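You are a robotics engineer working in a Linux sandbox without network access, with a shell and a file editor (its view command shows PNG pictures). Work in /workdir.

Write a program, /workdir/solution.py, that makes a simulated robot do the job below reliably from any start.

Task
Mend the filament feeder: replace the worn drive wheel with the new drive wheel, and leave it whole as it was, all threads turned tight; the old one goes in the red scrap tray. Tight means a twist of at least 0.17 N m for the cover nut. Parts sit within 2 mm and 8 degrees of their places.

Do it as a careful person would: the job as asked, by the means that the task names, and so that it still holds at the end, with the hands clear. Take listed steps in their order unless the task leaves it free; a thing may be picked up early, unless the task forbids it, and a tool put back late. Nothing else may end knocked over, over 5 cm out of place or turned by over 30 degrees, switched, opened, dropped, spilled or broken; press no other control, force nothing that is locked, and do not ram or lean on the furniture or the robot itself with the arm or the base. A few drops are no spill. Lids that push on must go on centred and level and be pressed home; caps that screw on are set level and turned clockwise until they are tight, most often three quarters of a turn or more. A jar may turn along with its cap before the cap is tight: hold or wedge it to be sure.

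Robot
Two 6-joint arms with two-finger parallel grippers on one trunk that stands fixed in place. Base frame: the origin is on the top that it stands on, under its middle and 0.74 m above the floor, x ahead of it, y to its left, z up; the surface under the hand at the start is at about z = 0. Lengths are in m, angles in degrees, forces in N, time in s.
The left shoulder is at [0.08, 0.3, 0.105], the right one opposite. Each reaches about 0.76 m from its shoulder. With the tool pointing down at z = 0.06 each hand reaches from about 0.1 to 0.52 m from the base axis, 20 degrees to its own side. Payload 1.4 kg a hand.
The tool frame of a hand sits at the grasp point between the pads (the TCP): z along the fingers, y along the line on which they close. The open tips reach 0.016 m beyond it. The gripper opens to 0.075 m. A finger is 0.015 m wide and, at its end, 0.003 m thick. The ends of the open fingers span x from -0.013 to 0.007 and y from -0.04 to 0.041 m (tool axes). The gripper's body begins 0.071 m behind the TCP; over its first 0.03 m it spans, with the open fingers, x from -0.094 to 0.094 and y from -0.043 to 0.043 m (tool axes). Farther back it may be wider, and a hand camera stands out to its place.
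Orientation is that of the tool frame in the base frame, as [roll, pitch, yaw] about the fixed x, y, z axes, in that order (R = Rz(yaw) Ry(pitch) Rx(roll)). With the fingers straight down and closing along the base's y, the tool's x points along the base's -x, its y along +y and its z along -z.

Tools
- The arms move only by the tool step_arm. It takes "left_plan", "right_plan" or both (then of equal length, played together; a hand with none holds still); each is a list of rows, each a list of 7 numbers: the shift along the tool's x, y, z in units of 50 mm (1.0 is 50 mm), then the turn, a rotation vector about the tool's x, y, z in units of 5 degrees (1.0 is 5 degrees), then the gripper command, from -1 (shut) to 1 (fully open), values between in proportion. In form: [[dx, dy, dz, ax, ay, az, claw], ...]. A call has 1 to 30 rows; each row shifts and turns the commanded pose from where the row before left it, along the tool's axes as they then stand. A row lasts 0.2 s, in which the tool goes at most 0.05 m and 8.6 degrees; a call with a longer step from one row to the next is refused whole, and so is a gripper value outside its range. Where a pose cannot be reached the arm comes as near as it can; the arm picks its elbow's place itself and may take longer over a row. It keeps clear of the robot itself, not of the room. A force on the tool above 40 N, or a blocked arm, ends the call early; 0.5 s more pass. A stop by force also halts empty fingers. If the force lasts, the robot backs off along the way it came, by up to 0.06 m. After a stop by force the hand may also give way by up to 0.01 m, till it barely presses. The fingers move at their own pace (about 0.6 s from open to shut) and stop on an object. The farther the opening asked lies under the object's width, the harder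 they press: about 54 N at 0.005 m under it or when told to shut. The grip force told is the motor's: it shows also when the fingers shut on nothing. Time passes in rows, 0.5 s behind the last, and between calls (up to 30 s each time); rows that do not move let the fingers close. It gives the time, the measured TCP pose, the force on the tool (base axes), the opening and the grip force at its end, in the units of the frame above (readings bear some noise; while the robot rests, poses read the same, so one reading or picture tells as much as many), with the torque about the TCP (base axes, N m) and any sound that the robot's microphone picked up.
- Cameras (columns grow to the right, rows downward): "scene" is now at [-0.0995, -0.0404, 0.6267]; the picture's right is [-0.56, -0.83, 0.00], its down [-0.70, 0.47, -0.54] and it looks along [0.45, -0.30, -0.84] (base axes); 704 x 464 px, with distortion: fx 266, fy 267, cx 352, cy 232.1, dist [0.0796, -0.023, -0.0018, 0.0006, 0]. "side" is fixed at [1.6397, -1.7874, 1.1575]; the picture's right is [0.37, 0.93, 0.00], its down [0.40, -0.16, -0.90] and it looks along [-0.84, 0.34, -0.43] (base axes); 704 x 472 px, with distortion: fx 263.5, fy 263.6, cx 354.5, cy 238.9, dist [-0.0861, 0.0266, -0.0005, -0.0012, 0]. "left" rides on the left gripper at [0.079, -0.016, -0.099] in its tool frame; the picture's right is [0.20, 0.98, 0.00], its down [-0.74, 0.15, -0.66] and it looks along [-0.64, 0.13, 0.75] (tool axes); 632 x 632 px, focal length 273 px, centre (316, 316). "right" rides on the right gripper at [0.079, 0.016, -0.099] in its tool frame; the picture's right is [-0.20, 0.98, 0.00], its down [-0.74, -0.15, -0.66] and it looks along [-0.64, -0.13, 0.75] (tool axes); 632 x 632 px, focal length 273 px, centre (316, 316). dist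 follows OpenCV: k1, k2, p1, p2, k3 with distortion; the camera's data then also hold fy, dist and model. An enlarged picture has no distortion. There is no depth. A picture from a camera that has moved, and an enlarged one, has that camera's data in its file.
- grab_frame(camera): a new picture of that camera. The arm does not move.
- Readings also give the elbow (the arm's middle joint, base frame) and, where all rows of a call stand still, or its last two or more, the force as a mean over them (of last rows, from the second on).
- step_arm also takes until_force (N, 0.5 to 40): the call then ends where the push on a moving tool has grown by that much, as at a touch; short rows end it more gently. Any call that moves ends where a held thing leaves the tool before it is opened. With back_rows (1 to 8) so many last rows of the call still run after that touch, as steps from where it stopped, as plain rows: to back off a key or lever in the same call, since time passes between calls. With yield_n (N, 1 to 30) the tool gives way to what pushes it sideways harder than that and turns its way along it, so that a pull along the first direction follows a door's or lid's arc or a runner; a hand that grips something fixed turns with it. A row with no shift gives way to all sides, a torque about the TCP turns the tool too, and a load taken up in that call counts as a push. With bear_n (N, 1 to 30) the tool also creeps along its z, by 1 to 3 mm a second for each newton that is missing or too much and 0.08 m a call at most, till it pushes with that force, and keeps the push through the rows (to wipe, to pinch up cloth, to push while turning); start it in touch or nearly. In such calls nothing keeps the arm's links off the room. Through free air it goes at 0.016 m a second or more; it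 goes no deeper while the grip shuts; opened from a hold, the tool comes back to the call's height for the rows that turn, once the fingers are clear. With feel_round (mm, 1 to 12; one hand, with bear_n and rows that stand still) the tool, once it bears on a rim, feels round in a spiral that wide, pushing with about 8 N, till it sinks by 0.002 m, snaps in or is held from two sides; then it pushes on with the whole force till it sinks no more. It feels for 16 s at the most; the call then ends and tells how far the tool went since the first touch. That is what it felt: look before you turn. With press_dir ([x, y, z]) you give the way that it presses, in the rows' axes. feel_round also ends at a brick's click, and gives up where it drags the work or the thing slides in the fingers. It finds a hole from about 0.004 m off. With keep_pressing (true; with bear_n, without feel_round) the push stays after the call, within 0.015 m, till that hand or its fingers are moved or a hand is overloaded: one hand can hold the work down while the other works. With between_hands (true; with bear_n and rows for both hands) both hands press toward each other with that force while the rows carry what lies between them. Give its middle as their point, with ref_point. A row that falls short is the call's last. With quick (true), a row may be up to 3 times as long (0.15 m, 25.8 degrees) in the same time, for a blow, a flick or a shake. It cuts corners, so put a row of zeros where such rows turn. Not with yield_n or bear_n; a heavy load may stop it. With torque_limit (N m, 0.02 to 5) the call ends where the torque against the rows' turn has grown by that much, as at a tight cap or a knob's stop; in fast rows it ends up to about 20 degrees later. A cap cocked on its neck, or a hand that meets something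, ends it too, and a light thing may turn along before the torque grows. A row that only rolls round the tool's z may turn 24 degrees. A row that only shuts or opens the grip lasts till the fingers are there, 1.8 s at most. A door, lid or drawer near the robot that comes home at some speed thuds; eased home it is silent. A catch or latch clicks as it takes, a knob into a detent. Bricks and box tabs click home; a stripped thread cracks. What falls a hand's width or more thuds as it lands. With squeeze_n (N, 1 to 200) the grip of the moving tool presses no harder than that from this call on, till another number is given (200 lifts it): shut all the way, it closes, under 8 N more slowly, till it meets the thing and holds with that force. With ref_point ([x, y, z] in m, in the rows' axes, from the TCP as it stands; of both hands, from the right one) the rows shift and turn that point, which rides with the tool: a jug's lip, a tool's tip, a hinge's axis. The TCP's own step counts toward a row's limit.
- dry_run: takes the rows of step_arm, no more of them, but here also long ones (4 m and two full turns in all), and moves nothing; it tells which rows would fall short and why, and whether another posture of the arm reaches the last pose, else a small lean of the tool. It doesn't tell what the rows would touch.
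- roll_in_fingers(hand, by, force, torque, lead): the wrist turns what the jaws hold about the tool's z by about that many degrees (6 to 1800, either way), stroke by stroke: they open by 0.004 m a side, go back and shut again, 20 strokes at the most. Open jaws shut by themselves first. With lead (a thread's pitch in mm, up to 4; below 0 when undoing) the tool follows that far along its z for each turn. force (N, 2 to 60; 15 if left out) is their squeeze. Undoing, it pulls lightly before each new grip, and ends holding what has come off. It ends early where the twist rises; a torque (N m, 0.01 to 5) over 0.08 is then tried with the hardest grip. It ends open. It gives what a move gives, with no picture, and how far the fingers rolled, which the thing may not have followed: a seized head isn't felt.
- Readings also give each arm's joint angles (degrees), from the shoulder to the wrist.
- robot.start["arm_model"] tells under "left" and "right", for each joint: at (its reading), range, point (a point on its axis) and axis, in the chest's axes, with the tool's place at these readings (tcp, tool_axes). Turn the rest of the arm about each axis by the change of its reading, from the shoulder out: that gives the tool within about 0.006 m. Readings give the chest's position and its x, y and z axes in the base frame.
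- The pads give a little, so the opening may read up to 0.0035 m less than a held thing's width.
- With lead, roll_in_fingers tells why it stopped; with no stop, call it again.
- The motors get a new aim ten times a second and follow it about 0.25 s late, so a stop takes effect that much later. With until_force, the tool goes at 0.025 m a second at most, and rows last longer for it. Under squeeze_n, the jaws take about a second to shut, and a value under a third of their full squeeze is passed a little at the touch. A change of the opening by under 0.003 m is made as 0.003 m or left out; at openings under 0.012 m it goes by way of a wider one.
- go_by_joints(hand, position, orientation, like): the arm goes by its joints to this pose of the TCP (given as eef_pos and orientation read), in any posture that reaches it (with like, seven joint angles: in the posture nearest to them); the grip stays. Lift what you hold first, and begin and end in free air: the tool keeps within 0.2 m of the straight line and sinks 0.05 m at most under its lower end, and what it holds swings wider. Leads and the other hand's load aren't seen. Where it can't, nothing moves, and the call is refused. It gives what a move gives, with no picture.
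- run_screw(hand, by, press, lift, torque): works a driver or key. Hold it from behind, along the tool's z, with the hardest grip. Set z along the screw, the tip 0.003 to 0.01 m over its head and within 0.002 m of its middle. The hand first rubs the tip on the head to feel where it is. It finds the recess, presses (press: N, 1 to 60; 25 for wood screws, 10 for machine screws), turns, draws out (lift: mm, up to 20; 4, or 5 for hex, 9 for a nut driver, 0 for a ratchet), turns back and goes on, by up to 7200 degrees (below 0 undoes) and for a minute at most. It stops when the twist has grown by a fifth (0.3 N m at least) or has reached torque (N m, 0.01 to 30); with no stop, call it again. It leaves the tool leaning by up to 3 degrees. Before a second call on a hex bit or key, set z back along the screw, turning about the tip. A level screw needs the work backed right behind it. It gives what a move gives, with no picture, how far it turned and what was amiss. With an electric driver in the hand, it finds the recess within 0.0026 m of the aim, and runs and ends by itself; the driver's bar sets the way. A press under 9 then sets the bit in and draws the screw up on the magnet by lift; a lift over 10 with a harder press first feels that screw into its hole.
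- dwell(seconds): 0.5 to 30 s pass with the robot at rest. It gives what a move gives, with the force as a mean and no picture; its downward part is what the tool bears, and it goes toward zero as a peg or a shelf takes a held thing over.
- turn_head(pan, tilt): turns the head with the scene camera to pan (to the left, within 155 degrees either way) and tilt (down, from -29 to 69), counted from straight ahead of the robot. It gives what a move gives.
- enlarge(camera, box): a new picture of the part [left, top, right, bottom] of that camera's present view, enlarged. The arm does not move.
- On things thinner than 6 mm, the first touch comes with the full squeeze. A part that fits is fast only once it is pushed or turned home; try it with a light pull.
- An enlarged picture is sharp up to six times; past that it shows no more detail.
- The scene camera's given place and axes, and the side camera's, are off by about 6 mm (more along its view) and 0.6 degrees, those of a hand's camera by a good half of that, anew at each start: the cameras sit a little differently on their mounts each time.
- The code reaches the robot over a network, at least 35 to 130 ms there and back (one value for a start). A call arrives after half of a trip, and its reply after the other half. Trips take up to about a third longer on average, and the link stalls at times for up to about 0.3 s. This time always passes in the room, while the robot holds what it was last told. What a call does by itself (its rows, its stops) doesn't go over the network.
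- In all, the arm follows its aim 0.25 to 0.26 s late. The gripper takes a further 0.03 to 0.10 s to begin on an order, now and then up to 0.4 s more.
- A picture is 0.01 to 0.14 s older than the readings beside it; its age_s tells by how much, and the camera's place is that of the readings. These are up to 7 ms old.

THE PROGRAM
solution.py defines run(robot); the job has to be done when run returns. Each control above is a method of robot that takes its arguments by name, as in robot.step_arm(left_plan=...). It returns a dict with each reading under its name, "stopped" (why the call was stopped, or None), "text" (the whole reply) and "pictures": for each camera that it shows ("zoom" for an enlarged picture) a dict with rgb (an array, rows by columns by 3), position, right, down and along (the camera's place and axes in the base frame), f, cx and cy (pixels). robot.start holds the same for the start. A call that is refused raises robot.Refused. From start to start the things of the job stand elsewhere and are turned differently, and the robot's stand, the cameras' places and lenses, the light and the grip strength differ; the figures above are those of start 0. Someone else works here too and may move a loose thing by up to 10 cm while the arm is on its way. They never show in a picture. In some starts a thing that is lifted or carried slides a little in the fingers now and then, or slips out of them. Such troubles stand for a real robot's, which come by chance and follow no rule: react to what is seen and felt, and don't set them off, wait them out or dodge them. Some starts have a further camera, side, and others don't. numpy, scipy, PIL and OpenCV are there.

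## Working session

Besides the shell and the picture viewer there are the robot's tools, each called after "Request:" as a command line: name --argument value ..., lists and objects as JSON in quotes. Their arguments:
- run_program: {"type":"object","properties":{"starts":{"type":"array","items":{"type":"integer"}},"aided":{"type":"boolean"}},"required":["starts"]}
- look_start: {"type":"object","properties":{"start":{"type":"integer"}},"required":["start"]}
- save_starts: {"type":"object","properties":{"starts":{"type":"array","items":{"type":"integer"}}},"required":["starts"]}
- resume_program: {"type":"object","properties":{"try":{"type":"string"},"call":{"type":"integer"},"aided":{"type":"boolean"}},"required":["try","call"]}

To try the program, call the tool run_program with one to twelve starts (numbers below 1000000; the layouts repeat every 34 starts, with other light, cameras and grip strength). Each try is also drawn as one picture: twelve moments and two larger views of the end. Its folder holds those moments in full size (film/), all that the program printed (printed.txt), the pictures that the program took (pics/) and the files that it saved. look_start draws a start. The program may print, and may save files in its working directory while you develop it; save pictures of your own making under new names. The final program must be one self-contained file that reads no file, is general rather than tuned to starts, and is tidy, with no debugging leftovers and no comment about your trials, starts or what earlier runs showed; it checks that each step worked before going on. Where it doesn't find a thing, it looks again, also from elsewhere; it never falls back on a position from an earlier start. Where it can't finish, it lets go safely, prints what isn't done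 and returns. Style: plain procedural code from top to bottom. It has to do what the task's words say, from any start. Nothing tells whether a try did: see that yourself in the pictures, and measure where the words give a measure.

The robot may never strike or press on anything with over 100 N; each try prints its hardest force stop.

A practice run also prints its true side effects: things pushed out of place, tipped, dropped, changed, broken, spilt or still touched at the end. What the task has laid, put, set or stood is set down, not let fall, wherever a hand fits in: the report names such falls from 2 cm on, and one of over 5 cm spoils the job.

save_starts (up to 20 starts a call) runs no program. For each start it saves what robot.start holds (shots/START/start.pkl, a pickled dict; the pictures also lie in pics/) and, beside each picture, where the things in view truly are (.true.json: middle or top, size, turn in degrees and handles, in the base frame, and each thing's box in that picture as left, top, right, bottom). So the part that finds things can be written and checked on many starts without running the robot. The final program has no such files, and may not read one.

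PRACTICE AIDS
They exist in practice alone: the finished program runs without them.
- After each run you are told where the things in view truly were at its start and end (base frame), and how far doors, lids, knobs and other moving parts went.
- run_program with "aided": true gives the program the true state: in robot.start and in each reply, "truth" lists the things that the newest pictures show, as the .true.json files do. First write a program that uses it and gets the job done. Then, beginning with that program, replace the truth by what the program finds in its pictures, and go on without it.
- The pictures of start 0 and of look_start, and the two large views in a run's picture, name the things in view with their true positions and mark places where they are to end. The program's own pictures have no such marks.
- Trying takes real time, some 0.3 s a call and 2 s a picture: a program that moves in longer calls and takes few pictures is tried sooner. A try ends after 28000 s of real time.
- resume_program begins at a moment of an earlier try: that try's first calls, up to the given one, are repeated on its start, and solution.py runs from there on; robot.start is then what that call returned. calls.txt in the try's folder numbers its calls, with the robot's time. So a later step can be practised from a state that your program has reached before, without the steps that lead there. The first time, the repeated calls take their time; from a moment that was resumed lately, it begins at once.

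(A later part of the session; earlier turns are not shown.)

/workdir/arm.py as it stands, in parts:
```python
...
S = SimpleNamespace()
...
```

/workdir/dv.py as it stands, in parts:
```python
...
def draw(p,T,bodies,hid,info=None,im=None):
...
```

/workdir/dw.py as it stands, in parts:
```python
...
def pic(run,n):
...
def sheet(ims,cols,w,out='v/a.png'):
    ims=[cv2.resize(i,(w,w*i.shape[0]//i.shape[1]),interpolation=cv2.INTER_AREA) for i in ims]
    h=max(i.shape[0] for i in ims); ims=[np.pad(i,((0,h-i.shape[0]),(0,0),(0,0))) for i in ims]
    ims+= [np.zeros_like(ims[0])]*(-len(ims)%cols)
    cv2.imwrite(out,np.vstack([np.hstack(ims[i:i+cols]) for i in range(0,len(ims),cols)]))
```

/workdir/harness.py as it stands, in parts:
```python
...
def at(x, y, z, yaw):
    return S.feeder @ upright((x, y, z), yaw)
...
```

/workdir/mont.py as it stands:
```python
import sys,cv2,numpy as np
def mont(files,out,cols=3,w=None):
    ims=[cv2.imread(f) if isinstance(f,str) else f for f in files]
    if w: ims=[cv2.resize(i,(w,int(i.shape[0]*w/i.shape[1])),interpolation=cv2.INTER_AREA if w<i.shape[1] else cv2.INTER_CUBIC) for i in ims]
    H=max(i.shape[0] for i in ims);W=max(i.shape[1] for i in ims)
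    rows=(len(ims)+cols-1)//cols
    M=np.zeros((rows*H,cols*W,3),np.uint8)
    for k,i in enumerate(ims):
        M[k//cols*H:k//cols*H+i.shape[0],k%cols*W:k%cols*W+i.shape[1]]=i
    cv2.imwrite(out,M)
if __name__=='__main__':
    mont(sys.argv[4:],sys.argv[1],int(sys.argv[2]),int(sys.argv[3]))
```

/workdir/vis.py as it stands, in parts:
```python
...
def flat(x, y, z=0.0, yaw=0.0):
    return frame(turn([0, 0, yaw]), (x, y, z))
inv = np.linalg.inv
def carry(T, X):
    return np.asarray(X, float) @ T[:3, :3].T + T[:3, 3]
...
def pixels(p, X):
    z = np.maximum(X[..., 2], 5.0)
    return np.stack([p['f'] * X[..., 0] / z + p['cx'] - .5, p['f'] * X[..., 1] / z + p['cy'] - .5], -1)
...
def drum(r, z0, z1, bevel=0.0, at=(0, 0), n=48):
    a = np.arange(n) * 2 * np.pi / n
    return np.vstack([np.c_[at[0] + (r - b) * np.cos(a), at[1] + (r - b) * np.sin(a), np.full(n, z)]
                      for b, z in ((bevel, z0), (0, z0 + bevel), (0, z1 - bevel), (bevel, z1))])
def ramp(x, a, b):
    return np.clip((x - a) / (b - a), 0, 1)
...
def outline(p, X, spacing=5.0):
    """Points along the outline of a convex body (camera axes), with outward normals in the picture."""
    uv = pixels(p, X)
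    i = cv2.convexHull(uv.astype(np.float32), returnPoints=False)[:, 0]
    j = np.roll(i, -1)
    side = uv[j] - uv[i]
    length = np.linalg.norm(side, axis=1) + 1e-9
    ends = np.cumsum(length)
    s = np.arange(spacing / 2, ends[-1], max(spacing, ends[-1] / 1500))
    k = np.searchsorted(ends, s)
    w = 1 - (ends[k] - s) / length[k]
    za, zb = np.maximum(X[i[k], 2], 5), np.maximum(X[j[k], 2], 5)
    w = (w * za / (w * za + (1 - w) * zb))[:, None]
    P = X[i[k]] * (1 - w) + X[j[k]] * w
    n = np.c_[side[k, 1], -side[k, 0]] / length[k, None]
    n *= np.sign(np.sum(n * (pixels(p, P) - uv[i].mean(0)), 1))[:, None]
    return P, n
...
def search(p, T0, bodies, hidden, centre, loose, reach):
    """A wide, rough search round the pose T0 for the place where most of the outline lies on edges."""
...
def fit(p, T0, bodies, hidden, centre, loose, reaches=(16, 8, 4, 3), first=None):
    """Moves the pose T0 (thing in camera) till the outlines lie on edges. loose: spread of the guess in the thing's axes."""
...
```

View /workdir/v/a.png

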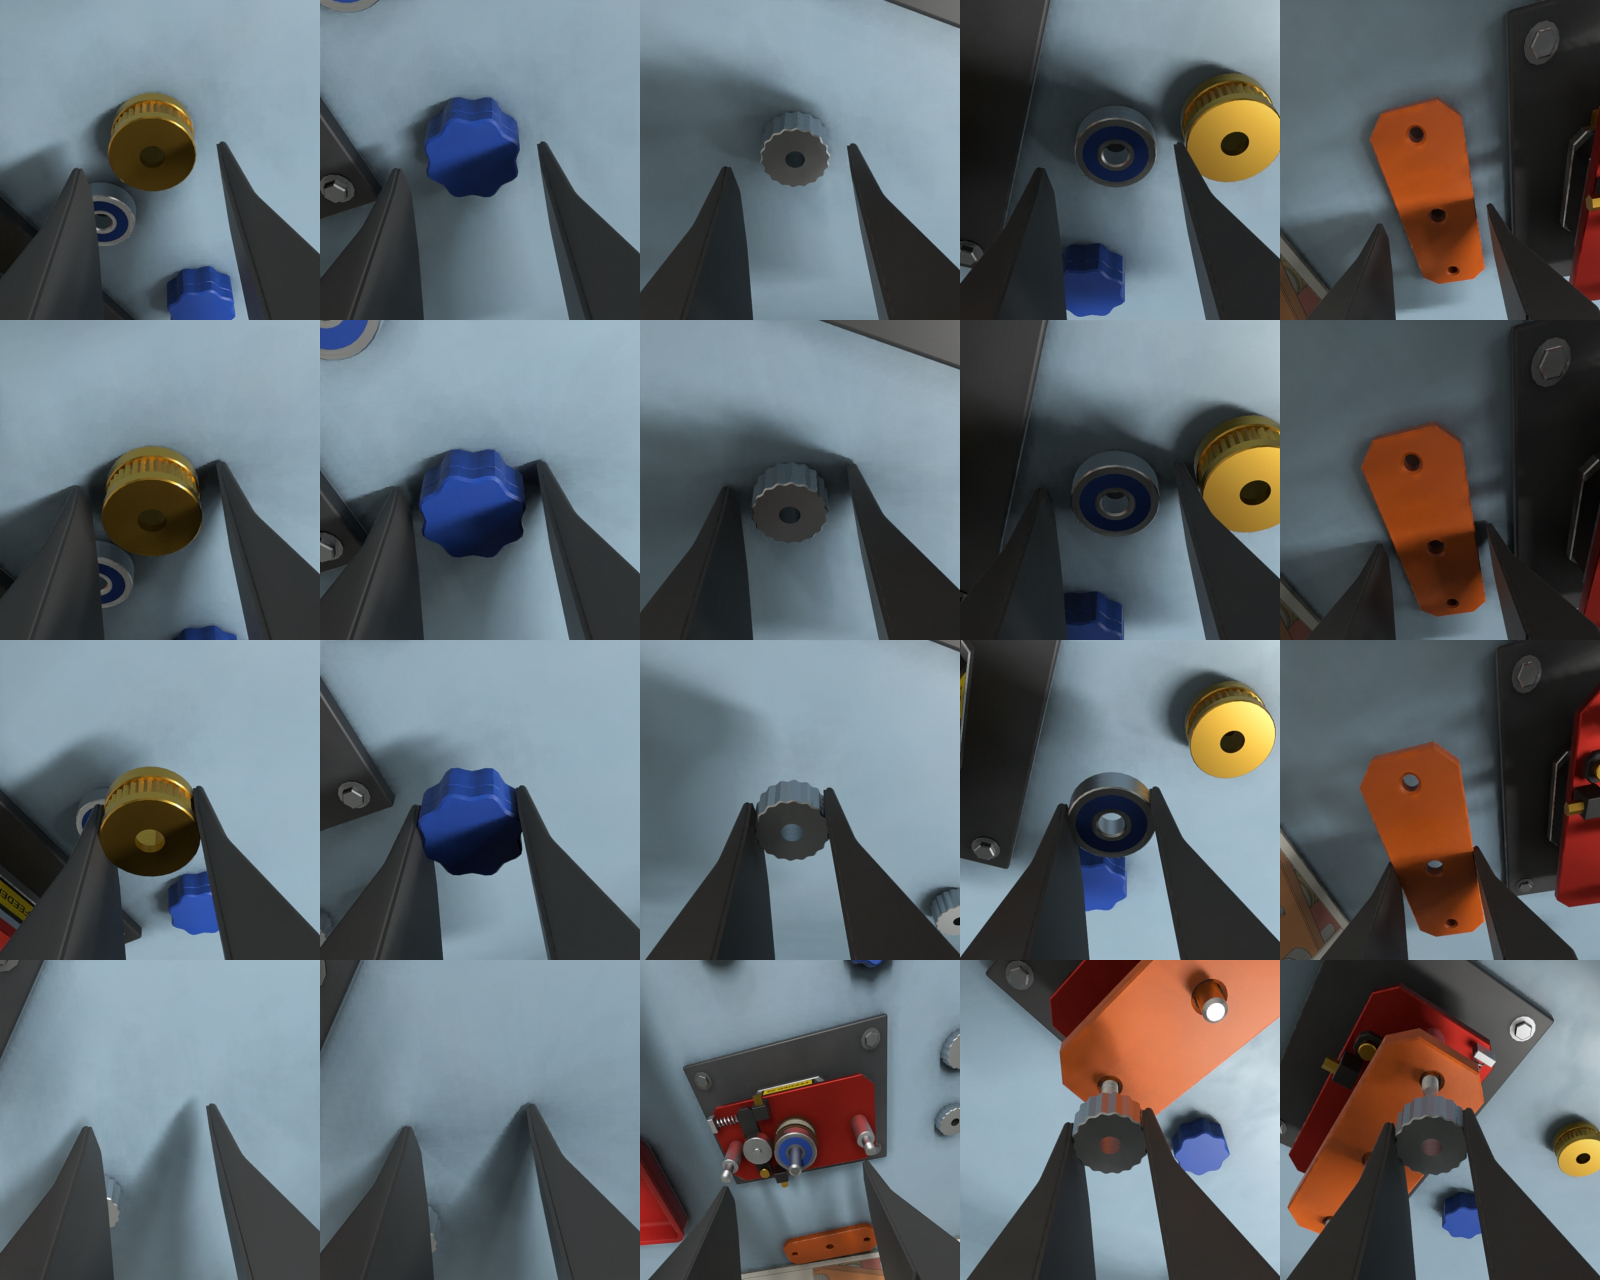

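```bash
cd /workdir && cat > t8.py <<'EOF'
exec(open('dw.py').read())
def top(p,T,z,half=20,k=10,hy=None):
    hy=hy or half
    g=np.stack(np.meshgrid(np.arange(-half*k,half*k)/k,np.arange(hy*k,-hy*k,-1)/k),-1)
    X=np.concatenate([g,np.full(g.shape[:2]+(1,),z)],-1)
    im=cv2.remap(p['rgb'][...,::-1].copy(),pixels(p,carry(T,X)).astype(np.float32),None,cv2.INTER_CUBIC)
    return (255*(im/255)**.7).astype(np.uint8)
ims=[]
for n,x,y,h in ((350,21.7,-125,18),(365,-67,-96.7,16),(399,-128.7,31.5,12),(418,1.5,-86.3,9)):
    p=pic(18,n); T=p['view']@S.feeder@flat(x,y)
    ims.append(top(p,T,h))
a=np.hstack(ims)
p=pic(17,340); b=top(p,p['view']@S.feeder@flat(-4.7,97.9),9,66,6,30)
p=pic(14,272); c=top(p,p['view']@S.feeder@flat(-3.5,169.6,0,5),9,66,6,30)
cv2.imwrite('v/a.png',np.vstack([a,np.pad(np.hstack([b,c]),((0,0),(0,16),(0,0)))]))
EOF
python3 t8.py
```

```text
(no output)
```

View /workdir/v/a.png

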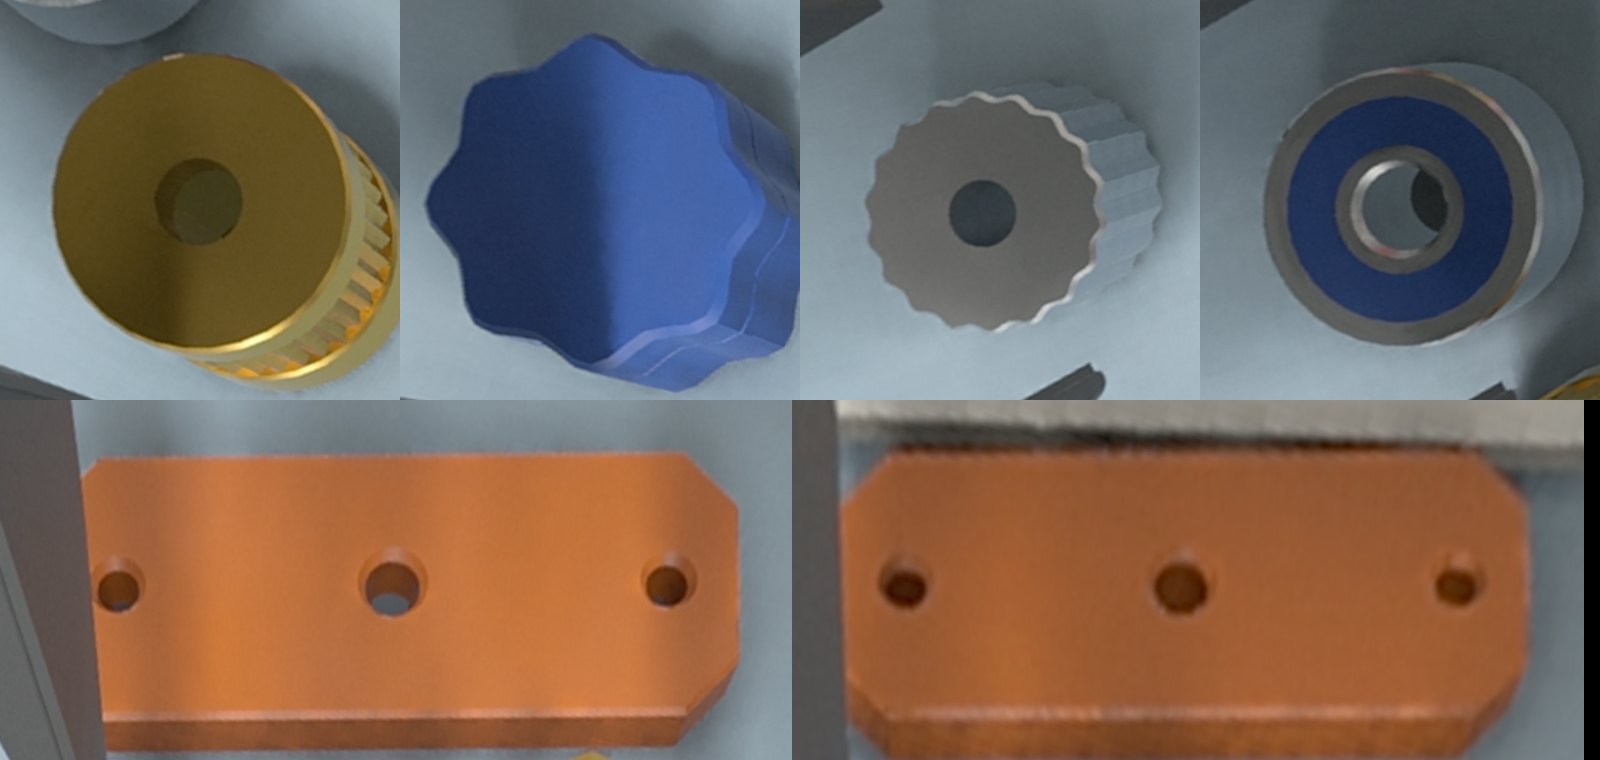

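```bash
cd /workdir && python3 - <<'EOF'
s=open('vis.py').read()
s=s.replace("""    i = cv2.convexHull(uv.astype(np.float32), returnPoints=False)[:, 0]
    j = np.roll(i, -1)""","""    i = np.arange(RIM) if len(X) == RIM else cv2.convexHull(uv.astype(np.float32), returnPoints=False)[:, 0]
    j = np.roll(i, -1)""")
s=s.replace("def ramp(","""RIM = 144
def rim(r, z, lobes=0, depth=0.0, at=(0, 0)):
    a = np.arange(RIM) * 2 * np.pi / RIM
    r = r - depth * np.abs(np.sin(a * lobes / 2)) ** 1.6
    return np.c_[at[0] + r * np.cos(a), at[1] + r * np.sin(a), np.full(RIM, z)]
def ramp(""")
open('vis.py','w').write(s)
EOF
cat > t8.py <<'EOF'
exec(open('dw.py').read())
from dv import draw
def model(kind,a):
    if kind in('wheel','worn'): return [(rim(a['bore'],18),'any'),(drum(a['r'],0,18,a['b']),'brass' if kind=='wheel' else 'any')]
    if kind=='bearing': return [(rim(a['r1'],9),'any'),(rim(a['r2'],9),'blue'),(drum(a['r'],0,9,a['b']),'any')]
    if kind=='nut': return [(rim(a['bore'],12),'any'),(rim(a['r'],a['zt'],18,a['d']),'any'),(drum(12,3,12),None),(rim(a['r2'],0.3,18,a['d']),'any')]
    if kind=='knob': return [(drum(12.5,2,15),None),(rim(a['r'],15,8,a['d']),'blue'),(drum(16,6,15),None),(rim(a['r2'],1,8,a['d']),'blue')]
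PAR=dict(wheel=dict(bore=4.35,r=15,b=.6),worn=dict(bore=4.35,r=15,b=.6),bearing=dict(r1=6.4,r2=11.2,r=14,b=.6),nut=dict(bore=3.35,r=11.9,zt=11.7,d=.6,r2=12),knob=dict(r=16,d=1.7,r2=16))
ims=[]
for kind,x,y,h,ns in (('wheel',21.7,-125,18,(350,353,356)),('knob',-67,-96.7,16,(365,370,373)),('nut',-128.7,31.5,12,(399,402,405)),('bearing',1.5,-86.3,9,(418,422,425))):
    B=model(kind,PAR[kind]); c=np.array([0,0,h/2])
    for k,n in enumerate(ns):
        p=pic(18,n)
        T0=p['view']@S.feeder@flat(x,y) if k<2 else Tl
        loose=np.array([3,3,1.5,.5,.5,.01]) if k<2 else np.array([2,2,2,3,3,.01])
        best=None
        for ph in {'knob':np.arange(0,45,7.5),'nut':np.arange(0,20,5)}.get(kind,[0]):
            G=T0@flat(0,0,0,ph)
            T=search(p,G,B,p['hidden'],c,loose,24)
            l=loose.copy(); l[5]=4 if kind in('knob','nut') else .01
            T,info=fit(p,G,B,p['hidden'],c,l,(6,4,3),T)
            if best is None or info['share']>best[1]['share']: best=T,info
        Tl,info=best
        P=inv(S.mount)@Tl
        print(kind,n,round(info['share'],2),info['count'],info['x'],'sp',info['spread'],'in tool',carry(P,c),np.degrees(P[:2,2]),'miss',[round(float(np.median(info['miss'][info['body']==b])),2) for b in np.unique(info['body'])])
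        im=draw(p,Tl,B,p['hidden'],info); u=pixels(p,carry(Tl,c)).astype(int); ims.append(im[u[1]-130:u[1]+130,u[0]-130:u[0]+130])
sheet(ims,6,260)
EOF
python3 t8.py
```

```text
wheel 350 0.91 134 [ 0.49 -0.56  1.1  -0.16  0.02 -0.  ] sp [0.12 0.09 0.23 0.36 0.37 0.01] in tool [ 0.73  0.19 31.96] [0.22 0.13] miss [-0.03, -0.01]
wheel 353 0.86 144 [ 0.72 -0.95  1.   -0.08  0.08 -0.  ] sp [0.11 0.08 0.17 0.32 0.33 0.01] in tool [1.25 0.63 7.7 ] [0.02 0.08] miss [-0.1, -0.06]
wheel 356 0.97 106 [ 0.38  0.44  0.27 -0.09  0.08 -0.  ] sp [0.11 0.08 0.18 0.46 0.41 0.01] in tool [1.46 0.09 7.43] [ 0.07 -0.02] miss [0.22, -0.02]
knob 365 0.91 92 [ 2.94 -2.49  7.14  0.    0.15 -7.05] sp [0.18 0.11 0.3  0.44 0.45 0.55] in tool [ 3.71  1.06 23.34] [-0.02 -0.17] miss [0.32, 0.54]
knob 370 0.89 105 [ 1.33 -3.92  6.5   0.2   0.07  7.52] sp [0.1  0.15 0.23 0.42 0.39 0.48] in tool [3.16 1.31 3.74] [0.24 0.14] miss [0.18, 0.19]
knob 373 1.0 71 [ 0.25 -0.08 -0.82 -0.49 -0.65  7.24] sp [0.11 0.22 0.35 1.19 1.44 0.88] in tool [3.23 1.06 4.56] [-0.18  0.84] miss [-0.08, -0.0]
nut 399 0.88 102 [-2.97 -0.82 -1.02  0.04 -0.04 -0.65] sp [0.4  0.07 0.57 0.44 0.43 0.74] in tool [-2.5   0.51 31.72] [ 0.05 -0.09] miss [0.17, -0.09, 2.73]
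nut 402 0.95 129 [-1.41 -0.44  1.44 -0.08  0.34 -0.56] sp [0.34 0.08 0.44 0.44 0.4  0.84] in tool [-1.04 -0.78 10.63] [0.54 0.07] miss [-0.14, 0.38, -0.46]
nut 405 0.93 95 [ 0.42 -0.76 -0.58  0.3  -2.22 -0.18] sp [0.32 0.09 0.44 0.84 0.44 0.82] in tool [-0.83  0.07 11.22] [-1.68 -0.22] miss [-0.22, -0.06, 0.06]
bearing 418 0.95 212 [ 0.66 -0.68  1.11  0.04 -0.14  0.  ] sp [0.2  0.06 0.3  0.35 0.33 0.01] in tool [ 0.93  1.48 27.88] [-0.33 -0.32] miss [-0.23, -0.02, 0.16]
bearing 422 0.98 232 [ 0.58 -0.99  1.26 -0.03 -0.24  0.  ] sp [0.18 0.06 0.24 0.32 0.3  0.01] in tool [ 0.45  1.35 12.3 ] [-0.28 -0.21] miss [-0.27, -0.04, 0.22]
bearing 425 0.98 180 [-0.8   0.93 -0.03 -0.07 -0.1   0.  ] sp [0.23 0.08 0.3  0.45 0.41 0.01] in tool [ 0.23  0.15 12.33] [-0.33 -0.32] miss [-0.18, -0.01, 0.09]
```

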